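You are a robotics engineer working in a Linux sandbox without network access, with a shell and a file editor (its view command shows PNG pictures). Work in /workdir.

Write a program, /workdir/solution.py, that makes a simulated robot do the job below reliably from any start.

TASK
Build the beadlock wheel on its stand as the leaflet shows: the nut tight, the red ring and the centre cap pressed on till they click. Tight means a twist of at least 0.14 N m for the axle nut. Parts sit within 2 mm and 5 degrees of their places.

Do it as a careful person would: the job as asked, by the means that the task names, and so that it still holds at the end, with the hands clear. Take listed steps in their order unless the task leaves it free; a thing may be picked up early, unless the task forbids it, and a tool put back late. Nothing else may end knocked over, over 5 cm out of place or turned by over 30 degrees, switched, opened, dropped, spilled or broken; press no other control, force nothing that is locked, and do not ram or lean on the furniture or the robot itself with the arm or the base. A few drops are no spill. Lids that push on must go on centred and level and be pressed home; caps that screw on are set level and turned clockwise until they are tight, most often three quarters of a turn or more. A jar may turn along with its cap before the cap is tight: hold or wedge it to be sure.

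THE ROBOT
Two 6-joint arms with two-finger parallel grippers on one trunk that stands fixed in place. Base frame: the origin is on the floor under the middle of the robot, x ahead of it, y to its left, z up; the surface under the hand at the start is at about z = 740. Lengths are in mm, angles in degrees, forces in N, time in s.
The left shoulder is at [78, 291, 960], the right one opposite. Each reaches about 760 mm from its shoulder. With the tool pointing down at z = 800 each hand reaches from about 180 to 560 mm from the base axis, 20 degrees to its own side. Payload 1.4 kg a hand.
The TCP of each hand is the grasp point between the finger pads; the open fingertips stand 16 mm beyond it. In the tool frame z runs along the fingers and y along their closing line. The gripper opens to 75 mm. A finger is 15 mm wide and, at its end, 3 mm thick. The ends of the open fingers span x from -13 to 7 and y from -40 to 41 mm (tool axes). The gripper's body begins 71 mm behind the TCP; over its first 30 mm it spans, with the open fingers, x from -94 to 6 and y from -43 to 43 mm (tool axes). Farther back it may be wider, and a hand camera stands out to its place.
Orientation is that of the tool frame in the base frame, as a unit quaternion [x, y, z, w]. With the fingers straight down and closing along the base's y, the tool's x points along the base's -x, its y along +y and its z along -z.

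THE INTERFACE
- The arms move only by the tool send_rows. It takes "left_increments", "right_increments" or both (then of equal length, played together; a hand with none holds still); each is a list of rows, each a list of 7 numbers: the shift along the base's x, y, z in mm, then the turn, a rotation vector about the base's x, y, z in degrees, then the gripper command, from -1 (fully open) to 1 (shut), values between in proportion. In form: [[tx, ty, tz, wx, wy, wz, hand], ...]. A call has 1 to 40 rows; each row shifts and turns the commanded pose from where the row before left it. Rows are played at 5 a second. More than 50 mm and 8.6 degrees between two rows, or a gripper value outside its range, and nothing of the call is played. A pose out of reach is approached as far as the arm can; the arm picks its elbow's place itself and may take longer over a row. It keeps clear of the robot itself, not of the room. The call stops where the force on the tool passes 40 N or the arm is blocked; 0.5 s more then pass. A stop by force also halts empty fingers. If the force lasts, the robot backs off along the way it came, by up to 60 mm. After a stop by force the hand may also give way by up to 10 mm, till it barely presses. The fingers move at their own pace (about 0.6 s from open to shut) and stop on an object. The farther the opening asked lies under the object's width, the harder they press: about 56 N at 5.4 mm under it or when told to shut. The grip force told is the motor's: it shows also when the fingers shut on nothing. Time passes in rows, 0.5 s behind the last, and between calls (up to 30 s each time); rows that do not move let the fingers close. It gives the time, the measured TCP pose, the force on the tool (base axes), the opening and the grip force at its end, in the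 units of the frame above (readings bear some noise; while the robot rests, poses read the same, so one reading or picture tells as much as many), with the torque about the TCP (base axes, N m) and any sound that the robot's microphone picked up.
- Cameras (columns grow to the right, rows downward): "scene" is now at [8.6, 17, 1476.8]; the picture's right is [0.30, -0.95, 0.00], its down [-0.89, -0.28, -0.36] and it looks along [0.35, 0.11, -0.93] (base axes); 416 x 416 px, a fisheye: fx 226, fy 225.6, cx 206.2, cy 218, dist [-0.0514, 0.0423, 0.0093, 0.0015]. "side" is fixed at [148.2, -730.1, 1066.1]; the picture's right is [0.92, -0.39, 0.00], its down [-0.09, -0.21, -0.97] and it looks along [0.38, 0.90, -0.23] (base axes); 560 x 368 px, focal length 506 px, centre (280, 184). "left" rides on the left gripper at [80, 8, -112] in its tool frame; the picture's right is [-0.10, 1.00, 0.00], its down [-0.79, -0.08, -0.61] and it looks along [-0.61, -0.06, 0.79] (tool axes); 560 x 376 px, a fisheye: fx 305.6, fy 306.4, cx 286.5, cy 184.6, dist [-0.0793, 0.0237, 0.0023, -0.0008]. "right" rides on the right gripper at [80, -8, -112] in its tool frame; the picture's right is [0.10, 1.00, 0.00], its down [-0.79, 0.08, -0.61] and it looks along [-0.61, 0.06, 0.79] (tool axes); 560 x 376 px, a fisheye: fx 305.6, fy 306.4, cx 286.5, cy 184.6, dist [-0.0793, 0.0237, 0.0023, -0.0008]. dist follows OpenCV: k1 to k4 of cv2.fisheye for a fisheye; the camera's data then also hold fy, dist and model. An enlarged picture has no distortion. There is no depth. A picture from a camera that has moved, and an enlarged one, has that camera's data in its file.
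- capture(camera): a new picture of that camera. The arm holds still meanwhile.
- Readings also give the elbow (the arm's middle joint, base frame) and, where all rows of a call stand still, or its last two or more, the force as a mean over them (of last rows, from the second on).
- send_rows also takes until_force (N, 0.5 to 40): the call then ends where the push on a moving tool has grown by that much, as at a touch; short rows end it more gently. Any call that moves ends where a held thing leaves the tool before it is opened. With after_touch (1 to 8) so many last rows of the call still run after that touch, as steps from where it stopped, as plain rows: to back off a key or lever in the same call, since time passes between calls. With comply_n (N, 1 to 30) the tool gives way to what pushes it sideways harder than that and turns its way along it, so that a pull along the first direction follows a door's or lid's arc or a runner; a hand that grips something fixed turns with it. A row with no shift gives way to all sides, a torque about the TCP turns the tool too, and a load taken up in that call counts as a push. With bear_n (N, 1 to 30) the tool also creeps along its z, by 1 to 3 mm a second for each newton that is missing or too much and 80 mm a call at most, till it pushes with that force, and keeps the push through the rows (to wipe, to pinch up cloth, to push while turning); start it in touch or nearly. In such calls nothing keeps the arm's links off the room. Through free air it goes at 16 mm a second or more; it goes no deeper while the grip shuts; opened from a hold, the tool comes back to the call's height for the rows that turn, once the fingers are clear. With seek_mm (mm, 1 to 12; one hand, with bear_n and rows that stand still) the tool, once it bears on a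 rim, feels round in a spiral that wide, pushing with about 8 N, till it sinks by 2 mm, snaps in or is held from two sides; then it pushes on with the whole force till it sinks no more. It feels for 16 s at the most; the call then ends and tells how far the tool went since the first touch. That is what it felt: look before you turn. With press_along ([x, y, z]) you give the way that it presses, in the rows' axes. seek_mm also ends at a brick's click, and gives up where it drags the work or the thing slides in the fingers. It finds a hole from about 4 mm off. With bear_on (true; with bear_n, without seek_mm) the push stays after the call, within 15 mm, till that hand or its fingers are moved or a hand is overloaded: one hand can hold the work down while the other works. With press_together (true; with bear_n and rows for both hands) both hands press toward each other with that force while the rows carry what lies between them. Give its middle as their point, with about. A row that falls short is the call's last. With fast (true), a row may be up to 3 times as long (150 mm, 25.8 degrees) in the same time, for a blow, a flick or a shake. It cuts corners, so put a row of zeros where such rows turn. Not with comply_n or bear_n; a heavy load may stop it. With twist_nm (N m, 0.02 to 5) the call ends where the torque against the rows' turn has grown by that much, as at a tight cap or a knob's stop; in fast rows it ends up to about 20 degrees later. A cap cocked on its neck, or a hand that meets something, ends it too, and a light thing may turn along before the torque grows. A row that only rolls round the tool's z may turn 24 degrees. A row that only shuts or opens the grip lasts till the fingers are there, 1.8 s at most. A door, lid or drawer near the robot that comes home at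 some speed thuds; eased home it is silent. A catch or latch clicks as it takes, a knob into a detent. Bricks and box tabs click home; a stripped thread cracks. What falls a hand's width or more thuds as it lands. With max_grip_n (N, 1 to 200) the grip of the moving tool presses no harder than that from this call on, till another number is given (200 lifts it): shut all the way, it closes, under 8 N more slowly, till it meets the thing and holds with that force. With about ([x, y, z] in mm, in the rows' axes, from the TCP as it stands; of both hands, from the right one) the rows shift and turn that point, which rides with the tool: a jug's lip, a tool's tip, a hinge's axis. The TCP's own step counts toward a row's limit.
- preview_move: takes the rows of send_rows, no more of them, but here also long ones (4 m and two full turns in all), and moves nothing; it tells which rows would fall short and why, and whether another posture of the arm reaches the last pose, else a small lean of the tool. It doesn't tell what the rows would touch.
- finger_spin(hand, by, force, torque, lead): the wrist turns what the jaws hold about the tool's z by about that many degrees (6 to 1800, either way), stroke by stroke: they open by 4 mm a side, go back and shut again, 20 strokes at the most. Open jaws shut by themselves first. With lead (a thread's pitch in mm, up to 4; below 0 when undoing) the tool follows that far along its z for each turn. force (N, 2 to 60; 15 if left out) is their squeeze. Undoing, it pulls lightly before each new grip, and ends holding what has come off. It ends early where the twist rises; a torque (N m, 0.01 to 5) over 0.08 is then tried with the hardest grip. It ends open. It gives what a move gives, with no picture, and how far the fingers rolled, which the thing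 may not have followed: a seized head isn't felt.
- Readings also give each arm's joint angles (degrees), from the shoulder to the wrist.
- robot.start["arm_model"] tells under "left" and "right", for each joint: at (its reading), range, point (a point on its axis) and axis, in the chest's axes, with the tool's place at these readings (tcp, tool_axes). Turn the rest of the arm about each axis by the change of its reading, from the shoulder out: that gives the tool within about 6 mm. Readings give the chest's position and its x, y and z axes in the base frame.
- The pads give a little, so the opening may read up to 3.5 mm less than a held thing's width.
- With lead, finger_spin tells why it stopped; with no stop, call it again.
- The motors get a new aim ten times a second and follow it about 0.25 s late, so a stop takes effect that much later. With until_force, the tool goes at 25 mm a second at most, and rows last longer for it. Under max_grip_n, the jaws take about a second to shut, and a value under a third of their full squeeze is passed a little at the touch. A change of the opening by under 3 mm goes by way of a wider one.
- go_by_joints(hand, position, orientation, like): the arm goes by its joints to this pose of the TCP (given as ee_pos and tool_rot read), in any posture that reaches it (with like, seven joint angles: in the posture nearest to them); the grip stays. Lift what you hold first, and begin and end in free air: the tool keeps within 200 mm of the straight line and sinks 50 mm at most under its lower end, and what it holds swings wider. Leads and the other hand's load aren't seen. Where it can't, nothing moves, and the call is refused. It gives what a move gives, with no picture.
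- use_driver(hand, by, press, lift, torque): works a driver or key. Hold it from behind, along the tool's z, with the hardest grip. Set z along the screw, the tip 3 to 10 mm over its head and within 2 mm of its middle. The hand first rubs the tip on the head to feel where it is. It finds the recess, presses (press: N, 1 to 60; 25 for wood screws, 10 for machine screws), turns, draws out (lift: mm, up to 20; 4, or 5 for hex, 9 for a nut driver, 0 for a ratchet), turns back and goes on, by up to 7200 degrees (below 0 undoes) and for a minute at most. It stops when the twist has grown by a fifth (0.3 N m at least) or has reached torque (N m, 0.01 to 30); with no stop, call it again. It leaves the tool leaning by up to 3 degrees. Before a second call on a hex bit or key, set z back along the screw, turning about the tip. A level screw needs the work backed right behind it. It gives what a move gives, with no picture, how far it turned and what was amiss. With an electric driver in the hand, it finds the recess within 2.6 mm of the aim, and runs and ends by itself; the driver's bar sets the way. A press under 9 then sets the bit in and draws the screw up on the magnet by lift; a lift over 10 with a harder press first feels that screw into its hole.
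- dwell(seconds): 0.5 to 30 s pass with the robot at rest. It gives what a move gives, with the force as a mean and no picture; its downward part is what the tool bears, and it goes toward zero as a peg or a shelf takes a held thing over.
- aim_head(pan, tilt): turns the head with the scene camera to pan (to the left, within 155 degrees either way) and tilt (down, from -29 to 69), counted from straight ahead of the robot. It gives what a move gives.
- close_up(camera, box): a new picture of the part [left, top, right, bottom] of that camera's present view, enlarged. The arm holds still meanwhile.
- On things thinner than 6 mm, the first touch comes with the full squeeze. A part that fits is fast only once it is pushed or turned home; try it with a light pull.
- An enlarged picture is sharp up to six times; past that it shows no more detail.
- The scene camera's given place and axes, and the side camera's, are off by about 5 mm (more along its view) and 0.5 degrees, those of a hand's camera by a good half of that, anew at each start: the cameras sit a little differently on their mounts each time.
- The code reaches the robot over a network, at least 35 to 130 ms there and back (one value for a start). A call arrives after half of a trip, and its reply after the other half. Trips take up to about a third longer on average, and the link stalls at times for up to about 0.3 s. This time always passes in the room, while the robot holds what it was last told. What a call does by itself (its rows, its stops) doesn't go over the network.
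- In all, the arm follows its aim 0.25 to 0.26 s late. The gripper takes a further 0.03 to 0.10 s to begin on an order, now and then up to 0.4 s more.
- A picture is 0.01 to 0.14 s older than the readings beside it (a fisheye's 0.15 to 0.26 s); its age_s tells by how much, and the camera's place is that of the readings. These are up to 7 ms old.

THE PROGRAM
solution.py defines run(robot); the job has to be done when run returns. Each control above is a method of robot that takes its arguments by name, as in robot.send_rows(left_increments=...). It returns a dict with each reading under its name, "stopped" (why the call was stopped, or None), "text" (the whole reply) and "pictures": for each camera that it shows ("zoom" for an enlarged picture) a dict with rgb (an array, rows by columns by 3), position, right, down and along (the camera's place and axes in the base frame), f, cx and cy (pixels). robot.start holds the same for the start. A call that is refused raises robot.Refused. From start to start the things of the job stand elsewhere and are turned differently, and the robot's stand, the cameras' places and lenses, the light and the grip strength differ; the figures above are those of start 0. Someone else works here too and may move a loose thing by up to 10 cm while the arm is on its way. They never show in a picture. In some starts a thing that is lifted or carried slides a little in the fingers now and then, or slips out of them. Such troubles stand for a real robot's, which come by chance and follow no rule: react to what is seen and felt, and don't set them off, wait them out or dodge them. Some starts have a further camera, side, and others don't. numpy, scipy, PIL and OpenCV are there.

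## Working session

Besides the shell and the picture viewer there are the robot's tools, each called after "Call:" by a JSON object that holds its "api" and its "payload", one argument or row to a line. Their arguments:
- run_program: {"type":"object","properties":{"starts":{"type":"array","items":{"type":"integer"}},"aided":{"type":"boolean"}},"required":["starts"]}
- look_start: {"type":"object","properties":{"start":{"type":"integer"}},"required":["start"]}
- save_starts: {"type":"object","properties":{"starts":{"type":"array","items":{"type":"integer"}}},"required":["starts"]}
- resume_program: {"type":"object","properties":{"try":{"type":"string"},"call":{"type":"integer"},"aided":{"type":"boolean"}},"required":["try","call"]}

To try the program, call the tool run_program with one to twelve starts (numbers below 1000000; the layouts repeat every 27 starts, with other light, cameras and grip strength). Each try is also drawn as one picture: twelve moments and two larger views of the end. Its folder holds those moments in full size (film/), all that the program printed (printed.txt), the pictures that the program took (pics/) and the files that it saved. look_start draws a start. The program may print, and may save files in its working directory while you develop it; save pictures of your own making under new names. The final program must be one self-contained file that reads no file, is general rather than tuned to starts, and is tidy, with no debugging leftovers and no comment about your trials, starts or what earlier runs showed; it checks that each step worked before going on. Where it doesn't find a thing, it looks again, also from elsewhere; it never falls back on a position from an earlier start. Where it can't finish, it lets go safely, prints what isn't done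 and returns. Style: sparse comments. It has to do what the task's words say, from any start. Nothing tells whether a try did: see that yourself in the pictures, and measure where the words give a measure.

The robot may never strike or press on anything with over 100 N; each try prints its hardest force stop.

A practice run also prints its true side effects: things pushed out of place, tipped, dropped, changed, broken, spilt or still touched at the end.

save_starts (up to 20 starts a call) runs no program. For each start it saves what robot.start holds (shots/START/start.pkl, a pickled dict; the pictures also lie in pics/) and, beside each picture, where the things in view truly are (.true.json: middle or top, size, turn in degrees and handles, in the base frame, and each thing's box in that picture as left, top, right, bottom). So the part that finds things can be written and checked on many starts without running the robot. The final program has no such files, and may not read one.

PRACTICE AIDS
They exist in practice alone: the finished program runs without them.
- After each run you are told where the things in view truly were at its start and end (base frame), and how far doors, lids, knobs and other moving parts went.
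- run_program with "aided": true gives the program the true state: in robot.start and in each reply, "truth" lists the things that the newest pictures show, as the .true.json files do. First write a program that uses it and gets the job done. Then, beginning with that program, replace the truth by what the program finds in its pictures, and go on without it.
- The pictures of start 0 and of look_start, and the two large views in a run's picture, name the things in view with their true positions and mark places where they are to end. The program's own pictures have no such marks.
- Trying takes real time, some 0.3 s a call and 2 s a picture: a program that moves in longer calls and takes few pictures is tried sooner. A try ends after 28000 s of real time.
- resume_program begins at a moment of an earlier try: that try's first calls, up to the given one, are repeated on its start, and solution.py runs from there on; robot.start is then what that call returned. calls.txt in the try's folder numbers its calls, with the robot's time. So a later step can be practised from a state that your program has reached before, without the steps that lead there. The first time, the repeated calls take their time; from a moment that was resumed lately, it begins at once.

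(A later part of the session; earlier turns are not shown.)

Call:
{"api": "run_program", "payload": {
  "starts": [219,230,223,216],
  "aided": true
}}

```text
start 219: the program crashed; ended at 3652 s after 1778 calls; force stops 0; side effects: none; picture: runs/050_start219/film.png
truly, at the start (base frame, mm): hexagon hub middle [313.0, -21.0, 758.0], turned 0.0 degrees; back rim half middle [535.0, -67.0, 748.0], turned -177.0 degrees; brass weight ring middle [462.0, -73.0, 753.0], turned -90.0 degrees; crawler tyre middle [511.0, 242.0, 762.0], turned -9.0 degrees; front rim half middle [359.0, 215.0, 753.0], turned -47.0 degrees; axle nut middle [322.0, -71.0, 748.0], turned -4.0 degrees; beadlock ring middle [358.0, -165.0, 743.0], turned -108.0 degrees; centre cap middle [356.0, 72.0, 745.0], turned 86.0 degrees; brown mailer left front ear middle [323.0, -473.0, 741.0], turned to -0.0 degrees (shut 90.0, open 0.0); brown mailer front wall middle [322.0, -580.0, 741.0], turned to 0.0 degrees (shut 90.0, open 0.0); brown mailer left outer wall middle [402.0, -463.0, 741.0], turned to -0.0 degrees (shut 90.0, open 0.0); brown mailer left wall top middle [402.0, -430.0, 741.0], turned to -0.0 degrees (shut 90.0, open 0.0); brown mailer left inner wall middle [402.0, -399.0, 741.0], turned to -0.0 degrees (shut 90.0, open 0.0); brown mailer middle [402.0, -580.0, 741.0], turned -90.0 degrees; brown mailer left back ear middle [481.0, -473.0, 741.0], turned to 0.0 degrees (shut 90.0, open 0.0); printed bumper middle [420.0, -285.0, 749.0], turned -6.0 degrees
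truly, at the end (base frame, mm): hexagon hub middle [465.0, 65.0, 784.0], turned -89.0 degrees; back rim half middle [332.0, -54.0, 748.0], turned 93.0 degrees; brass weight ring middle [462.0, -73.0, 753.0], turned -90.0 degrees; crawler tyre middle [511.0, 242.0, 762.0], turned -9.0 degrees; front rim half middle [359.0, 215.0, 753.0], turned -47.0 degrees; axle nut middle [311.0, -85.0, 748.0], turned -17.0 degrees; beadlock ring middle [358.0, -165.0, 743.0], turned -108.0 degrees; centre cap middle [357.0, 72.0, 745.0], turned 87.0 degrees; wheel stand middle [465.0, 65.0, 776.0], turned -90.0 degrees; brown mailer left front ear middle [323.0, -473.0, 741.0], turned to -0.0 degrees (shut 90.0, open 0.0); printed bumper middle [420.0, -285.0, 749.0], turned -6.0 degrees; brown mailer left inner wall middle [402.0, -399.0, 741.0], turned to -0.0 degrees (shut 90.0, open 0.0); door lever middle [139.0, 472.0, 1021.0], turned to -0.0 degrees (shut 0.0, open 40.0); brown mailer left wall top middle [402.0, -430.0, 741.0], turned to -0.0 degrees (shut 90.0, open 0.0); brown mailer left outer wall middle [402.0, -463.0, 741.0], turned to -0.0 degrees (shut 90.0, open 0.0); brown mailer front wall middle [322.0, -580.0, 741.0], turned to 0.0 degrees (shut 90.0, open 0.0)
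truly, parts that move: brown mailer left front ear turns from 90 (shut) to 0 (open) degrees: -0 at the start, -0 to -0 on the way, -0 at the end; brown mailer front wall turns from 90 (shut) to 0 (open) degrees: 0 at the start, 0 to 0 on the way, 0 at the end; brown mailer left outer wall turns from 90 (shut) to 0 (open) degrees: -0 at the start, -0 to -0 on the way, -0 at the end; brown mailer left wall top turns from 90 (shut) to 0 (open) degrees: -0 at the start, -0 to -0 on the way, -0 at the end; brown mailer left inner wall turns from 90 (shut) to 0 (open) degrees: -0 at the start, -0 to -0 on the way, -0 at the end; brown mailer left back ear turns from 90 (shut) to 0 (open) degrees: 0 at the start, 0 to 0 on the way, 0 at the end; door lever turns from 0 (shut) to 40 (open) degrees: -0 at the start, -0 to -0 on the way, -0 at the end; door turns from 0 (shut) to 100 (open) degrees: 0 at the start, 0 to 0 on the way, 0 at the end
Traceback (most recent call last):
  File "solution.py", line 2157, in run
    job.build(step)
    ~~~~~~~~~^^^^^^
  File "solution.py", line 2081, in build
    raise mishap or Trouble("the %s would not go home" % step.name)
<run_path>.Trouble: the back rim half would not go home

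start 230: the program ran to its end; ended at 2256 s after 1209 calls; force stops 0; side effects: none; picture: runs/050_start230/film.png
truly, at the start (base frame, mm): hexagon hub middle [494.0, 89.0, 758.0], turned 180.0 degrees; back rim half middle [332.0, -6.0, 748.0], turned -158.0 degrees; brass weight ring middle [423.0, 112.0, 753.0], turned 161.0 degrees; crawler tyre middle [626.0, 52.0, 762.0], turned -157.0 degrees; front rim half middle [432.0, -185.0, 753.0], turned -141.0 degrees; axle nut middle [391.0, 29.0, 748.0], turned -155.0 degrees; beadlock ring middle [310.0, -195.0, 743.0], turned 89.0 degrees; centre cap middle [479.0, 186.0, 745.0], turned 36.0 degrees; door middle [334.0, 687.0, 999.0], turned to 0.0 degrees (shut 0.0, open 100.0); printed bumper middle [202.0, -251.0, 749.0], turned -51.0 degrees; door lever middle [538.0, 483.0, 1021.0], turned to -0.0 degrees (shut 0.0, open 40.0); wheel stand middle [481.0, -35.0, 776.0], turned -135.0 degrees; wheel leaflet middle [677.0, -228.0, 873.0], turned -144.0 degrees; brown mailer left inner wall middle [108.0, -319.0, 741.0], turned to -0.0 degrees (shut 90.0, open 0.0); brown mailer left lid wing middle [163.0, -490.0, 741.0], turned to 0.0 degrees (shut 90.0, open 0.0)
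truly, at the end (base frame, mm): hexagon hub middle [481.0, -35.0, 784.0], turned 118.0 degrees; back rim half middle [481.0, -35.0, 765.0], turned 174.0 degrees; brass weight ring middle [481.0, -36.0, 782.0], turned -112.0 degrees; crawler tyre middle [481.0, -36.0, 781.0], turned -113.0 degrees; front rim half middle [481.0, -36.0, 796.0], turned -3.0 degrees; axle nut middle [481.0, -36.0, 810.0], turned 139.0 degrees; beadlock ring middle [481.0, -36.0, 808.0], turned 67.0 degrees; centre cap middle [481.0, -36.0, 819.0], turned -45.0 degrees; printed bumper middle [202.0, -251.0, 749.0], turned -51.0 degrees; brown mailer left lid wing middle [163.0, -490.0, 741.0], turned to 0.0 degrees (shut 90.0, open 0.0); door lever middle [538.0, 483.0, 1021.0], turned to -0.0 degrees (shut 0.0, open 40.0); brown mailer back wall middle [37.0, -504.0, 741.0], turned to -0.0 degrees (shut 90.0, open 0.0); brown mailer lid middle [93.0, -560.0, 741.0], turned to -0.0 degrees (shut 90.0, open 0.0); brown mailer middle [-20.0, -447.0, 741.0], turned -135.0 degrees; door middle [334.0, 687.0, 999.0], turned to 0.0 degrees (shut 0.0, open 100.0); brown mailer tuck flap middle [146.0, -613.0, 741.0], turned to -0.0 degrees (shut 90.0, open 0.0)
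truly, parts that move: door turns from 0 (shut) to 100 (open) degrees: 0 at the start, 0 to 0 on the way, 0 at the end; door lever turns from 0 (shut) to 40 (open) degrees: -0 at the start, -0 to -0 on the way, -0 at the end; brown mailer left inner wall turns from 90 (shut) to 0 (open) degrees: -0 at the start, -0 to -0 on the way, -0 at the end; brown mailer left lid wing turns from 90 (shut) to 0 (open) degrees: 0 at the start, 0 to 0 on the way, 0 at the end; brown mailer back wall turns from 90 (shut) to 0 (open) degrees: -0 at the start, -0 to -0 on the way, -0 at the end; brown mailer lid turns from 90 (shut) to 0 (open) degrees: -0 at the start, -0 to -0 on the way, -0 at the end; brown mailer tuck flap turns from 90 (shut) to 0 (open) degrees: -0 at the start, -0 to -0 on the way, -0 at the end; brown mailer left wall top turns from 90 (shut) to 0 (open) degrees: -0 at the start, -0 to -0 on the way, -0 at the end

start 223: the program crashed; ended at 4218 s after 2124 calls; force stops 0; side effects: none; picture: runs/050_start223/film.png
truly, at the start (base frame, mm): hexagon hub middle [485.0, -81.0, 758.0], turned -61.0 degrees; back rim half middle [301.0, 45.0, 748.0], turned 126.0 degrees; brass weight ring middle [394.0, 136.0, 753.0], turned -19.0 degrees; crawler tyre middle [645.0, 83.0, 762.0], turned -133.0 degrees; front rim half middle [251.0, -89.0, 753.0], turned 172.0 degrees; axle nut middle [569.0, 198.0, 748.0], turned 88.0 degrees; beadlock ring middle [586.0, -56.0, 743.0], turned 58.0 degrees; centre cap middle [368.0, -158.0, 745.0], turned 112.0 degrees; printed bumper middle [202.0, -180.0, 749.0], turned -51.0 degrees; wheel stand middle [481.0, 35.0, 776.0], turned -135.0 degrees; brown mailer left inner wall middle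 [108.0, -248.0, 741.0], turned to -0.0 degrees (shut 90.0, open 0.0); brown mailer left lid wing middle [163.0, -420.0, 741.0], turned to 0.0 degrees (shut 90.0, open 0.0)
truly, at the end (base frame, mm): hexagon hub middle [481.0, 35.0, 784.0], turned -30.0 degrees; back rim half middle [500.0, 210.0, 748.0], turned -112.0 degrees; brass weight ring middle [394.0, 136.0, 753.0], turned -19.0 degrees; crawler tyre middle [645.0, 83.0, 762.0], turned -133.0 degrees; front rim half middle [251.0, -89.0, 753.0], turned 172.0 degrees; axle nut middle [569.0, 198.0, 748.0], turned 88.0 degrees; beadlock ring middle [586.0, -56.0, 743.0], turned 58.0 degrees; centre cap middle [368.0, -158.0, 745.0], turned 112.0 degrees; wheel stand middle [481.0, 35.0, 776.0], turned -135.0 degrees; brown mailer left lid wing middle [163.0, -420.0, 741.0], turned to 0.0 degrees (shut 90.0, open 0.0); brown mailer left inner wall middle [108.0, -248.0, 741.0], turned to -0.0 degrees (shut 90.0, open 0.0); printed bumper middle [202.0, -180.0, 749.0], turned -51.0 degrees; brown mailer lid middle [93.0, -489.0, 741.0], turned to -0.0 degrees (shut 90.0, open 0.0); brown mailer back wall middle [37.0, -433.0, 741.0], turned to -0.0 degrees (shut 90.0, open 0.0); brown mailer tuck flap middle [146.0, -542.0, 741.0], turned to -0.0 degrees (shut 90.0, open 0.0); door lever middle [538.0, 554.0, 1021.0], turned to -0.0 degrees (shut 0.0, open 40.0)
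truly, parts that move: brown mailer left inner wall turns from 90 (shut) to 0 (open) degrees: -0 at the start, -0 to -0 on the way, -0 at the end; brown mailer left lid wing turns from 90 (shut) to 0 (open) degrees: 0 at the start, 0 to 0 on the way, 0 at the end; door lever turns from 0 (shut) to 40 (open) degrees: -0 at the start, -0 to -0 on the way, -0 at the end; door turns from 0 (shut) to 100 (open) degrees: 0 at the start, 0 to 0 on the way, 0 at the end; brown mailer lid turns from 90 (shut) to 0 (open) degrees: -0 at the start, -0 to -0 on the way, -0 at the end; brown mailer tuck flap turns from 90 (shut) to 0 (open) degrees: -0 at the start, -0 to -0 on the way, -0 at the end; brown mailer front wall turns from 90 (shut) to 0 (open) degrees: 0 at the start, 0 to 0 on the way, 0 at the end; brown mailer left back ear turns from 90 (shut) to 0 (open) degrees: 0 at the start, 0 to 0 on the way, 0 at the end
Traceback (most recent call last):
  File "solution.py", line 2157, in run
    job.build(step)
    ~~~~~~~~~^^^^^^
  File "solution.py", line 2081, in build
    raise mishap or Trouble("the %s would not go home" % step.name)
  File "solution.py", line 2071, in build
    yaw, last = self.mount(self.fetch(step), step), room.stand.p
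                           ~~~~~~~~~~^^^^^^
  File "solution.py", line 1696, in fetch
    raise Trouble("the %s could not be taken" % step.name)
<run_path>.Trouble: the back rim half could not be taken

start 216: the program crashed; ended at 2322 s after 1118 calls; force stops 0; side effects: none; picture: runs/050_start216/film.png
truly, at the start (base frame, mm): hexagon hub middle [577.0, 215.0, 758.0], turned 100.0 degrees; back rim half middle [510.0, 150.0, 748.0], turned -101.0 degrees; brass weight ring middle [410.0, 81.0, 753.0], turned 33.0 degrees; crawler tyre middle [723.0, 42.0, 762.0], turned -104.0 degrees; front rim half middle [501.0, -196.0, 753.0], turned -152.0 degrees; axle nut middle [395.0, -25.0, 748.0], turned 106.0 degrees; beadlock ring middle [260.0, -74.0, 743.0], turned -88.0 degrees; centre cap middle [365.0, -95.0, 745.0], turned 129.0 degrees; printed bumper middle [237.0, -216.0, 749.0], turned -51.0 degrees; brown mailer left inner wall middle [144.0, -283.0, 741.0], turned to -0.0 degrees (shut 90.0, open 0.0); wheel stand middle [516.0, 0.0, 776.0], turned -135.0 degrees; brown mailer left wall top middle [122.0, -306.0, 741.0], turned to -0.0 degrees (shut 90.0, open 0.0); brown mailer left back ear middle [147.0, -392.0, 741.0], turned to 0.0 degrees (shut 90.0, open 0.0); brown mailer left outer wall middle [99.0, -328.0, 741.0], turned to -0.0 degrees (shut 90.0, open 0.0); wheel leaflet middle [684.0, -274.0, 873.0], turned -134.0 degrees; brown mailer left lid wing middle [198.0, -455.0, 741.0], turned to 0.0 degrees (shut 90.0, open 0.0)
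truly, at the end (base frame, mm): hexagon hub middle [516.0, 0.0, 784.0], turned -145.0 degrees; back rim half middle [428.0, 114.0, 760.0], turned -41.0 degrees; brass weight ring middle [408.0, 80.0, 753.0], turned 33.0 degrees; crawler tyre middle [723.0, 42.0, 762.0], turned -104.0 degrees; front rim half middle [501.0, -196.0, 753.0], turned -152.0 degrees; axle nut middle [395.0, -25.0, 748.0], turned 106.0 degrees; beadlock ring middle [260.0, -74.0, 743.0], turned -88.0 degrees; centre cap middle [365.0, -95.0, 745.0], turned 129.0 degrees; printed bumper middle [237.0, -216.0, 749.0], turned -51.0 degrees; brown mailer left inner wall middle [144.0, -283.0, 741.0], turned to -0.0 degrees (shut 90.0, open 0.0); brown mailer left back ear middle [147.0, -392.0, 741.0], turned to 0.0 degrees (shut 90.0, open 0.0); wheel stand middle [516.0, 0.0, 776.0], turned -135.0 degrees; brown mailer left lid wing middle [198.0, -455.0, 741.0], turned to 0.0 degrees (shut 90.0, open 0.0); brown mailer back wall middle [73.0, -469.0, 741.0], turned to -0.0 degrees (shut 90.0, open 0.0); brown mailer lid middle [128.0, -524.0, 741.0], turned to -0.0 degrees (shut 90.0, open 0.0); brown mailer middle [16.0, -412.0, 741.0], turned -135.0 degrees
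truly, parts that move: brown mailer left inner wall turns from 90 (shut) to 0 (open) degrees: -0 at the start, -0 to -0 on the way, -0 at the end; brown mailer left wall top turns from 90 (shut) to 0 (open) degrees: -0 at the start, -0 to -0 on the way, -0 at the end; brown mailer left back ear turns from 90 (shut) to 0 (open) degrees: 0 at the start, 0 to 0 on the way, 0 at the end; brown mailer left outer wall turns from 90 (shut) to 0 (open) degrees: -0 at the start, -0 to -0 on the way, -0 at the end; brown mailer left lid wing turns from 90 (shut) to 0 (open) degrees: 0 at the start, 0 to 0 on the way, 0 at the end; brown mailer back wall turns from 90 (shut) to 0 (open) degrees: -0 at the start, -0 to -0 on the way, -0 at the end; brown mailer lid turns from 90 (shut) to 0 (open) degrees: -0 at the start, -0 to -0 on the way, -0 at the end; door lever turns from 0 (shut) to 40 (open) degrees: -0 at the start, -0 to -0 on the way, -0 at the end
Traceback (most recent call last):
  File "solution.py", line 2157, in run
    job.build(step)
    ~~~~~~~~~^^^^^^
  File "solution.py", line 2081, in build
    raise mishap or Trouble("the %s would not go home" % step.name)
  File "solution.py", line 2074, in build
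    self.find(shape, last)
    ~~~~~~~~~^^^^^^^^^^^^^
  File "solution.py", line 1677, in find
    raise Trouble("the %s is nowhere to be seen" % NAMES[shape])
<run_path>.Trouble: the back rim half is nowhere to be seen
```

```bash
cd /workdir; for r in 230; do echo == $r; grep -E '===|^plan|set down|MISHAP|^gap|STOPPED|close' runs/050_start$r/log.txt | sed -E 's/np.float64\(([0-9]+)[0-9.]*\)/\1/g; s/\{.*//; s/^(set down|gap [0-9.]+ [0-9.]+) \[[^]]*\]/\1/' | cut -c1-100; done
```

```text
== 230
===== hub ('sim 33 real 57 cpu 9', 
gap 13.4 14 [ 0.6  0.7 -0.9]
set down 89.86 (743, 765) [1.5 0.2 5.2]
   close [512.22 106.85 741.68] 105.3 0.57
=== toppled 105.3 ('sim 92 real 133 cpu 23', 
plan 13.41 left [ 88.76 -40.  ] 105.3
plan 13.21 left [ 94.97 -40.  ] 100.17
gap 15.1 14 [-0.2  0.4 -0.1]
set down 10.26 (738, 776) [-1.4  0.7  5.3]
plan 5.9 left [-34.49  30.  ] 0.0
plan 5.94 left [-36.29  30.  ] 0.0
gap 13.4 14 [ 0.5 -0.6  0.7]
   close [522.52 -85.45 746.85] 124.54 0.65
plan 83.0 right [-31.37  30.  ] 124.54
plan 76.85 right [137.63   0.  ] 128.99
gap 19.7 14 [2.7 1.4 0.4]
plan 70.02 right [134.26   0.  ] 123.6
plan 67.28 right [135.02   0.  ] 121.02
gap 18.8 14 [-0.1 -0.9  0.7]
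plan 69.11 right [-44.96  15.  ] 121.59
plan 65.16 right [-45.29  15.  ] 119.92
gap 14.8 14 [ 2.7  1.7 -0.3]
set down 85.44 (739, 761) [-0.6 -0.3  6.2]
   close [ 366.33 -104.13  747.95] 97.57 0.73
plan 13.98 left [-87.47  40.  ] 97.57
plan 13.2 left [-87.26  40.  ] 95.83
gap 14.8 14 [ 1.2 -1.  -0.1]
set down 19.77 (741, 780) [-1.6  1.   5.5]
plan 6.25 right [72.72 20.  ] 0.0
plan 5.45 right [74.16 20.  ] 0.0
gap 13.1 14 [-1.3 -0.2  0.6]
===== back rim half ('sim 496 real 615 cpu 111', 
gap 54.6 56 [ 1.  -0.5  0.4]
set down 99.29 (740, 796) [-1.2  0.8  5.9]
   close [319.3  -57.19 747.57] 178.92 0.66
=== toppled 180.0 ('sim 585 real 740 cpu 154', 
plan 56.8 left [-98.99  50.  ] 180.0
plan 56.79 left [-98.95  50.  ] 180.0
gap 54.6 56 [-0.9  0.4  0. ]
STOPPED stopped in row 5 (left hand): the held thing left the tool; the commanded pose is now the me
MISHAP Slipped('a part slipped out of the left hand')
   close [194.15 -38.12 747.45] 0.24 0.69
plan inf None [None None] 0.0
plan inf None [None None] 0.0
gap 54.5 56 [-2.6 -2.4  0.6]
set down 0.93 (739, 755) [-2.1 -1.5  6.3]
plan 6.76 right [66.94 20.  ] 0.0
plan 6.73 right [66.64 20.  ] 0.0
gap 54.6 56 [-1.3 -1.2  0.2]
===== tyre ('sim 763 real 968 cpu 202', 
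=== toppled 0.0 ('sim 763 real 968 cpu 202', 
plan 6.25 left [ 51.44 -40.  ] 0.0
plan 5.56 left [ 51.56 -40.  ] 0.0
gap 41.7 43 [ 1.5  0.5 -0.4]
===== brass ring ('sim 839 real 1054 cpu 211', 
gap 50.8 50.7 [-1.5 -0.9 -0.3]
set down 98.96 (740, 794) [-1.9 -1.1  5.8]
   close [298.02 -29.93 767.77] 91.16 0.59
=== toppled 88.84 ('sim 905 real 1125 cpu 228', 
plan 5.89 right [-51.47 -45.  ] 88.84
plan 5.94 right [-51.65 -45.  ] 89.07
gap 50.4 50.7 [-1.6 -0.6  0.2]
set down 1.3 (740, 767) [-3.5 -3.8  8.3]
plan 3.88 right [66.94 20.  ] 0.0
plan 3.82 right [52.16 20.  ] 0.0
gap 49.9 50.7 [-1.8 -1.7 -0.6]
STOPPED stopped in row 5 (right hand): the held thing left the tool; the commanded pose is now the m
MISHAP Slipped('a part slipped out of the right hand')
   close [275.1   37.03 753.57] 179.69 0.84
plan 3.77 right [72.45 20.  ] 0.0
plan 3.76 right [72.45 20.  ] 0.0
gap 50.2 50.7 [ 0.2  1.  -0.6]
===== front rim half ('sim 1060 real 1281 cpu 267', 
gap 54.8 56 [-1.   2.9 -0.2]
set down 94.0 (738, 794) [0.  0.6 4.3]
   close [288.67 -65.26 751.8 ] 0.02 0.81
=== toppled 0.0 ('sim 1154 real 1387 cpu 310', 
plan 6.0 right [90.82 20.  ] 0.0
plan 5.31 right [90.87 20.  ] 0.0
gap 42.5 43.4 [-1.2 -0.1 -0.3]
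===== nut ('sim 1214 real 1452 cpu 321', 
gap 18.5 20 [-2.3  0.8  1.4]
set down 84.37 (742, 763) [-2.   1.6  5.5]
   close [444.51 110.82 743.36] 94.02 0.52
=== toppled 94.02 ('sim 1286 real 1521 cpu 337', 
plan 9.88 left [ 73.23 -40.  ] 94.02
plan 9.75 left [ 74.61 -40.  ] 92.83
gap 18.5 20 [-0.8  1.2  0.3]
set down 10.06 (742, 761) [-5.   1.1  7.4]
plan 6.02 left [-25.96  30.  ] 0.0
plan 5.99 left [-26.  30.] 0.0
gap 18.2 20 [-2.1  0.4  0.5]
===== red ring ('sim 1602 real 2017 cpu 366', 
gap 56.7 58 [-0.8  2.  -0.4]
set down 94.79 (738, 797) [-2.1  3.7  5.1]
   close [400.82 113.79 780.58] 91.4 0.45
=== toppled 91.4 ('sim 1669 real 2094 cpu 382', 
plan 10.45 left [ 51.45 -40.  ] 91.4
plan 10.27 left [ 51.49 -40.  ] 90.0
gap 57.0 58 [-1.8  0.9 -0.4]
set down 4.8 (746, 758) [-3.   3.4  8.1]
plan 5.58 right [63.6 20. ] 0.0
   close [ 263.82 -141.33  739.94] 174.68 0.82
plan 53.01 left [-110.32   50.  ] 174.68
plan 57.84 left [-80.25  50.  ] 180.0
gap 56.3 58 [-1.9  1.9  1.9]
set down 85.15 (738, 797) [-2.4  3.   5.2]
   close [419.12  98.95 768.1 ] 88.45 0.54
plan 9.94 left [ 53.37 -40.  ] 88.45
plan 11.3 left [ 51.96 -35.  ] 90.96
gap 56.9 58 [ 0.5  0.3 -0.7]
set down 9.8 (744, 761) [-4.7  2.6  8.7]
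plan 5.55 right [63.67 20.  ] 0.0
plan 4.88 right [63.59 20.  ] 0.0
gap 56.5 58 [ 0.5 -0.4 -0.5]
===== cap ('sim 1987 real 2472 cpu 514', 
gap 17.8 19 [-3.   2.5  1.1]
set down 84.88 (741, 761) [-4.9  0.7  7.3]
   close [458.68 187.07 742.44] 179.11 0.7
=== toppled 180.0 ('sim 2067 real 2548 cpu 530', 
plan 65.99 left [-75.81  50.  ] 180.0
plan 66.0 left [-75.7  50. ] 180.0
gap 17.8 19 [-3.5 -0.3  0.4]
set down 91.13 (740, 759) [-0.7  0.5  7.5]
   close [460.31 165.06 744.1 ] 90.98 0.61
plan 17.78 left [-97.12 -15.  ] 90.98
plan 17.7 left [-96.14 -15.  ] 90.4
gap 17.9 19 [-3.9  3.6  0.1]
set down 24.9 (739, 756) [-2.4  0.2  7. ]
   close [468.03 181.72 741.32] 1.31 0.74
plan 5.97 left [-16.12  30.  ] 0.0
plan 5.97 left [-16.12  30.  ] 0.0
gap 18.2 19 [0.  0.6 0.8]
```

```bash
cd /workdir && for r in 219 223 216; do echo == $r; grep -E '===|^plan|set down|MISHAP|^gap|STOPPED|close' runs/050_start$r/log.txt | sed -E 's/np.float64\(([0-9]+)[0-9.]*\)/\1/g; s/\{.*//; s/^(set down|gap [0-9.]+ [0-9.]+) \[[^]]*\]/\1/' | cut -c1-80 | head -36; done
```

```text
== 219
===== hub ('sim 32 real 59 cpu 11', 
gap 13.4 14 [-1.5 -0.5 -1.2]
set down 84.8 (738, 761) [-0.7 -0.7  4.5]
   close [368.98 -13.65 747.65] 97.55 0.71
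=== toppled 97.55 ('sim 93 real 137 cpu 28', 
plan 9.67 left [-40.03  45.  ] 97.55
plan 9.65 left [-39.88  45.  ] 96.22
gap 14.9 14 [-0.1 -0.8 -0.4]
set down 10.33 (739, 777) [-0.4 -0.2  4. ]
plan 2.9 left [-50.48  20.  ] 0.0
plan 2.9 left [-49.76  20.  ] 0.0
gap 13.4 14 [ 1.1 -0.9 -0.1]
===== back rim half ('sim 214 real 283 cpu 58', 
gap 54.3 56 [ 1.1  0.2 -0.3]
set down 94.13 (740, 796) [-0.8 -2.8 10.9]
   close [328.84 -16.2  748.25] 178.74 0.56
=== toppled 180.0 ('sim 275 real 350 cpu 75', 
plan 59.88 right [61.56 50.  ] 180.0
plan 59.84 right [61.54 50.  ] 180.0
gap 54.6 56 [0.1 0.4 0.8]
set down 85.8 (738, 795) [ 0.2 -0.8  5.3]
   close [297.13  51.73 746.58] 179.71 0.53
plan 58.4 right [71.01 50.  ] 180.0
plan 58.4 right [70.96 50.  ] 180.0
gap 54.5 56 [-0.3 -0.8 -0.2]
set down 85.5 (738, 794) [-0.2  0.   5.8]
   close [325.95  65.17 746.65] 179.73 0.54
plan 57.78 right [53.94 50.  ] 180.0
plan 57.61 right [53.9 50. ] 180.0
gap 54.3 56 [0.8 0.7 0.1]
set down 85.23 (739, 795) [0.5 0.  4.8]
   close [308.1   52.04 746.86] 179.77 0.54
plan 58.13 right [54.83 50.  ] 180.0
plan 58.12 right [54.79 50.  ] 180.0
gap 54.4 56 [ 0.4  0.8 -0.5]
set down 85.75 (738, 794) [ 0.3 -0.1  5.6]
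== 223
===== hub ('sim 33 real 60 cpu 10', 
gap 13.1 14 [ 1.7 -0.3  0.9]
set down 89.53 (742, 764) [-0.1  0.3  7. ]
   close [392.85 -85.07 750.37] 100.17 0.67
=== toppled 100.17 ('sim 95 real 135 cpu 25', 
plan 10.76 right [-65.23 -40.  ] 100.17
plan 10.12 right [-67.35 -40.  ] 97.86
gap 15.1 14 [ 1.4  0.  -0.5]
set down 10.32 (739, 777) [-1.  -0.7  6.5]
plan 5.55 left [-55.08  20.  ] 0.0
plan 4.94 left [-59.29  20.  ] 0.0
gap 13.1 14 [ 0.3  0.2 -0.3]
===== back rim half ('sim 218 real 285 cpu 55', 
gap 54.7 56 [ 0.4  0.6 -0.8]
set down 99.17 (740, 796) [1.1 0.1 6.9]
   close [349.96 -45.62 746.45] 179.88 0.55
=== toppled 180.0 ('sim 304 real 382 cpu 88', 
plan 55.73 left [-80.08  50.  ] 180.0
plan 55.75 left [-80.07  50.  ] 180.0
gap 54.7 56 [ 0.3 -0.2  0.8]
set down 85.64 (739, 795) [1.  1.6 4.6]
   close [481.88 211.26 746.71] 179.81 0.56
plan 55.73 left [-71.86  50.  ] 180.0
plan 55.73 left [-71.91  50.  ] 180.0
gap 54.4 56 [1.  0.9 0. ]
set down 85.04 (739, 795) [-1.3 -1.   4.9]
   close [491.83 207.04 747.15] 179.59 0.55
plan 55.61 left [-72.14  50.  ] 180.0
plan 55.62 left [-72.19  50.  ] 180.0
gap 54.7 56 [0.8 0.  0.6]
set down 84.98 (739, 796) [-1.3 -0.6  4.2]
   close [485.84 206.96 747.4 ] 179.72 0.57
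plan 55.66 left [-72.32  50.  ] 180.0
plan 55.67 left [-72.37  50.  ] 180.0
gap 54.5 56 [ 1.7  0.  -0.4]
set down 84.99 (739, 795) [0.9 0.8 4.5]
== 216
===== hub ('sim 47 real 85 cpu 14', 
gap 13.0 14 [-2.1 -0.1  0. ]
set down 90.3 (741, 763) [-0.4  1.6  6.8]
   close [322.75 -54.99 746.65] 61.96 0.42
   close [322.55 -51.83 750.23] 71.86 0.45
   close [324.76 -57.64 741.69] 105.27 0.45
   close [444.73  -3.55 760.85] 53.41 0.41
   close [434.88   6.31 748.51] 86.86 0.38
   close [327.01 -63.07 735.44] 103.91 0.56
=== toppled 103.91 ('sim 159 real 232 cpu 63', 
plan 14.56 left [-93.7  50. ] 103.91
plan 11.32 left [-91.49  45.  ] 95.53
gap 14.7 14 [ 0.8 -0.1  0. ]
set down 15.19 (740, 779) [ 0.2 -1.9  4.4]
plan 7.24 right [87.71 30.  ] 0.0
plan 6.57 right [89.07 30.  ] 0.0
gap 13.4 14 [ 0.3 -0.1  0.5]
===== back rim half ('sim 268 real 351 cpu 86', 
gap 54.2 56 [-0.8  0.9 -0.4]
set down 94.23 (736, 792) [2.8 0.7 4.3]
   close [476.35 208.58 746.22] 179.64 0.58
=== toppled 180.0 ('sim 351 real 442 cpu 116', 
plan 55.94 left [-72.41  50.  ] 180.0
plan 55.94 left [-72.44  50.  ] 180.0
gap 54.3 56 [ 0.8 -0.1  0.6]
set down 80.85 (739, 794) [-0.5 -0.7  5.7]
   close [475.49 134.7  747.47] 179.45 0.56
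plan 55.71 left [-81.71  50.  ] 180.0
plan 55.71 left [-81.77  50.  ] 180.0
gap 54.4 56 [-0.9  0.  -0.5]
set down 85.05 (738, 794) [0.9 0.2 4.7]
   close [481.16 137.82 747.22] 179.91 0.59
plan 55.68 left [-81.07  50.  ] 180.0
plan 55.68 left [-81.1  50. ] 180.0
gap 54.2 56 [ 1.1 -0.5  0.6]
set down 84.95 (738, 794) [2.1 0.7 2.7]
```

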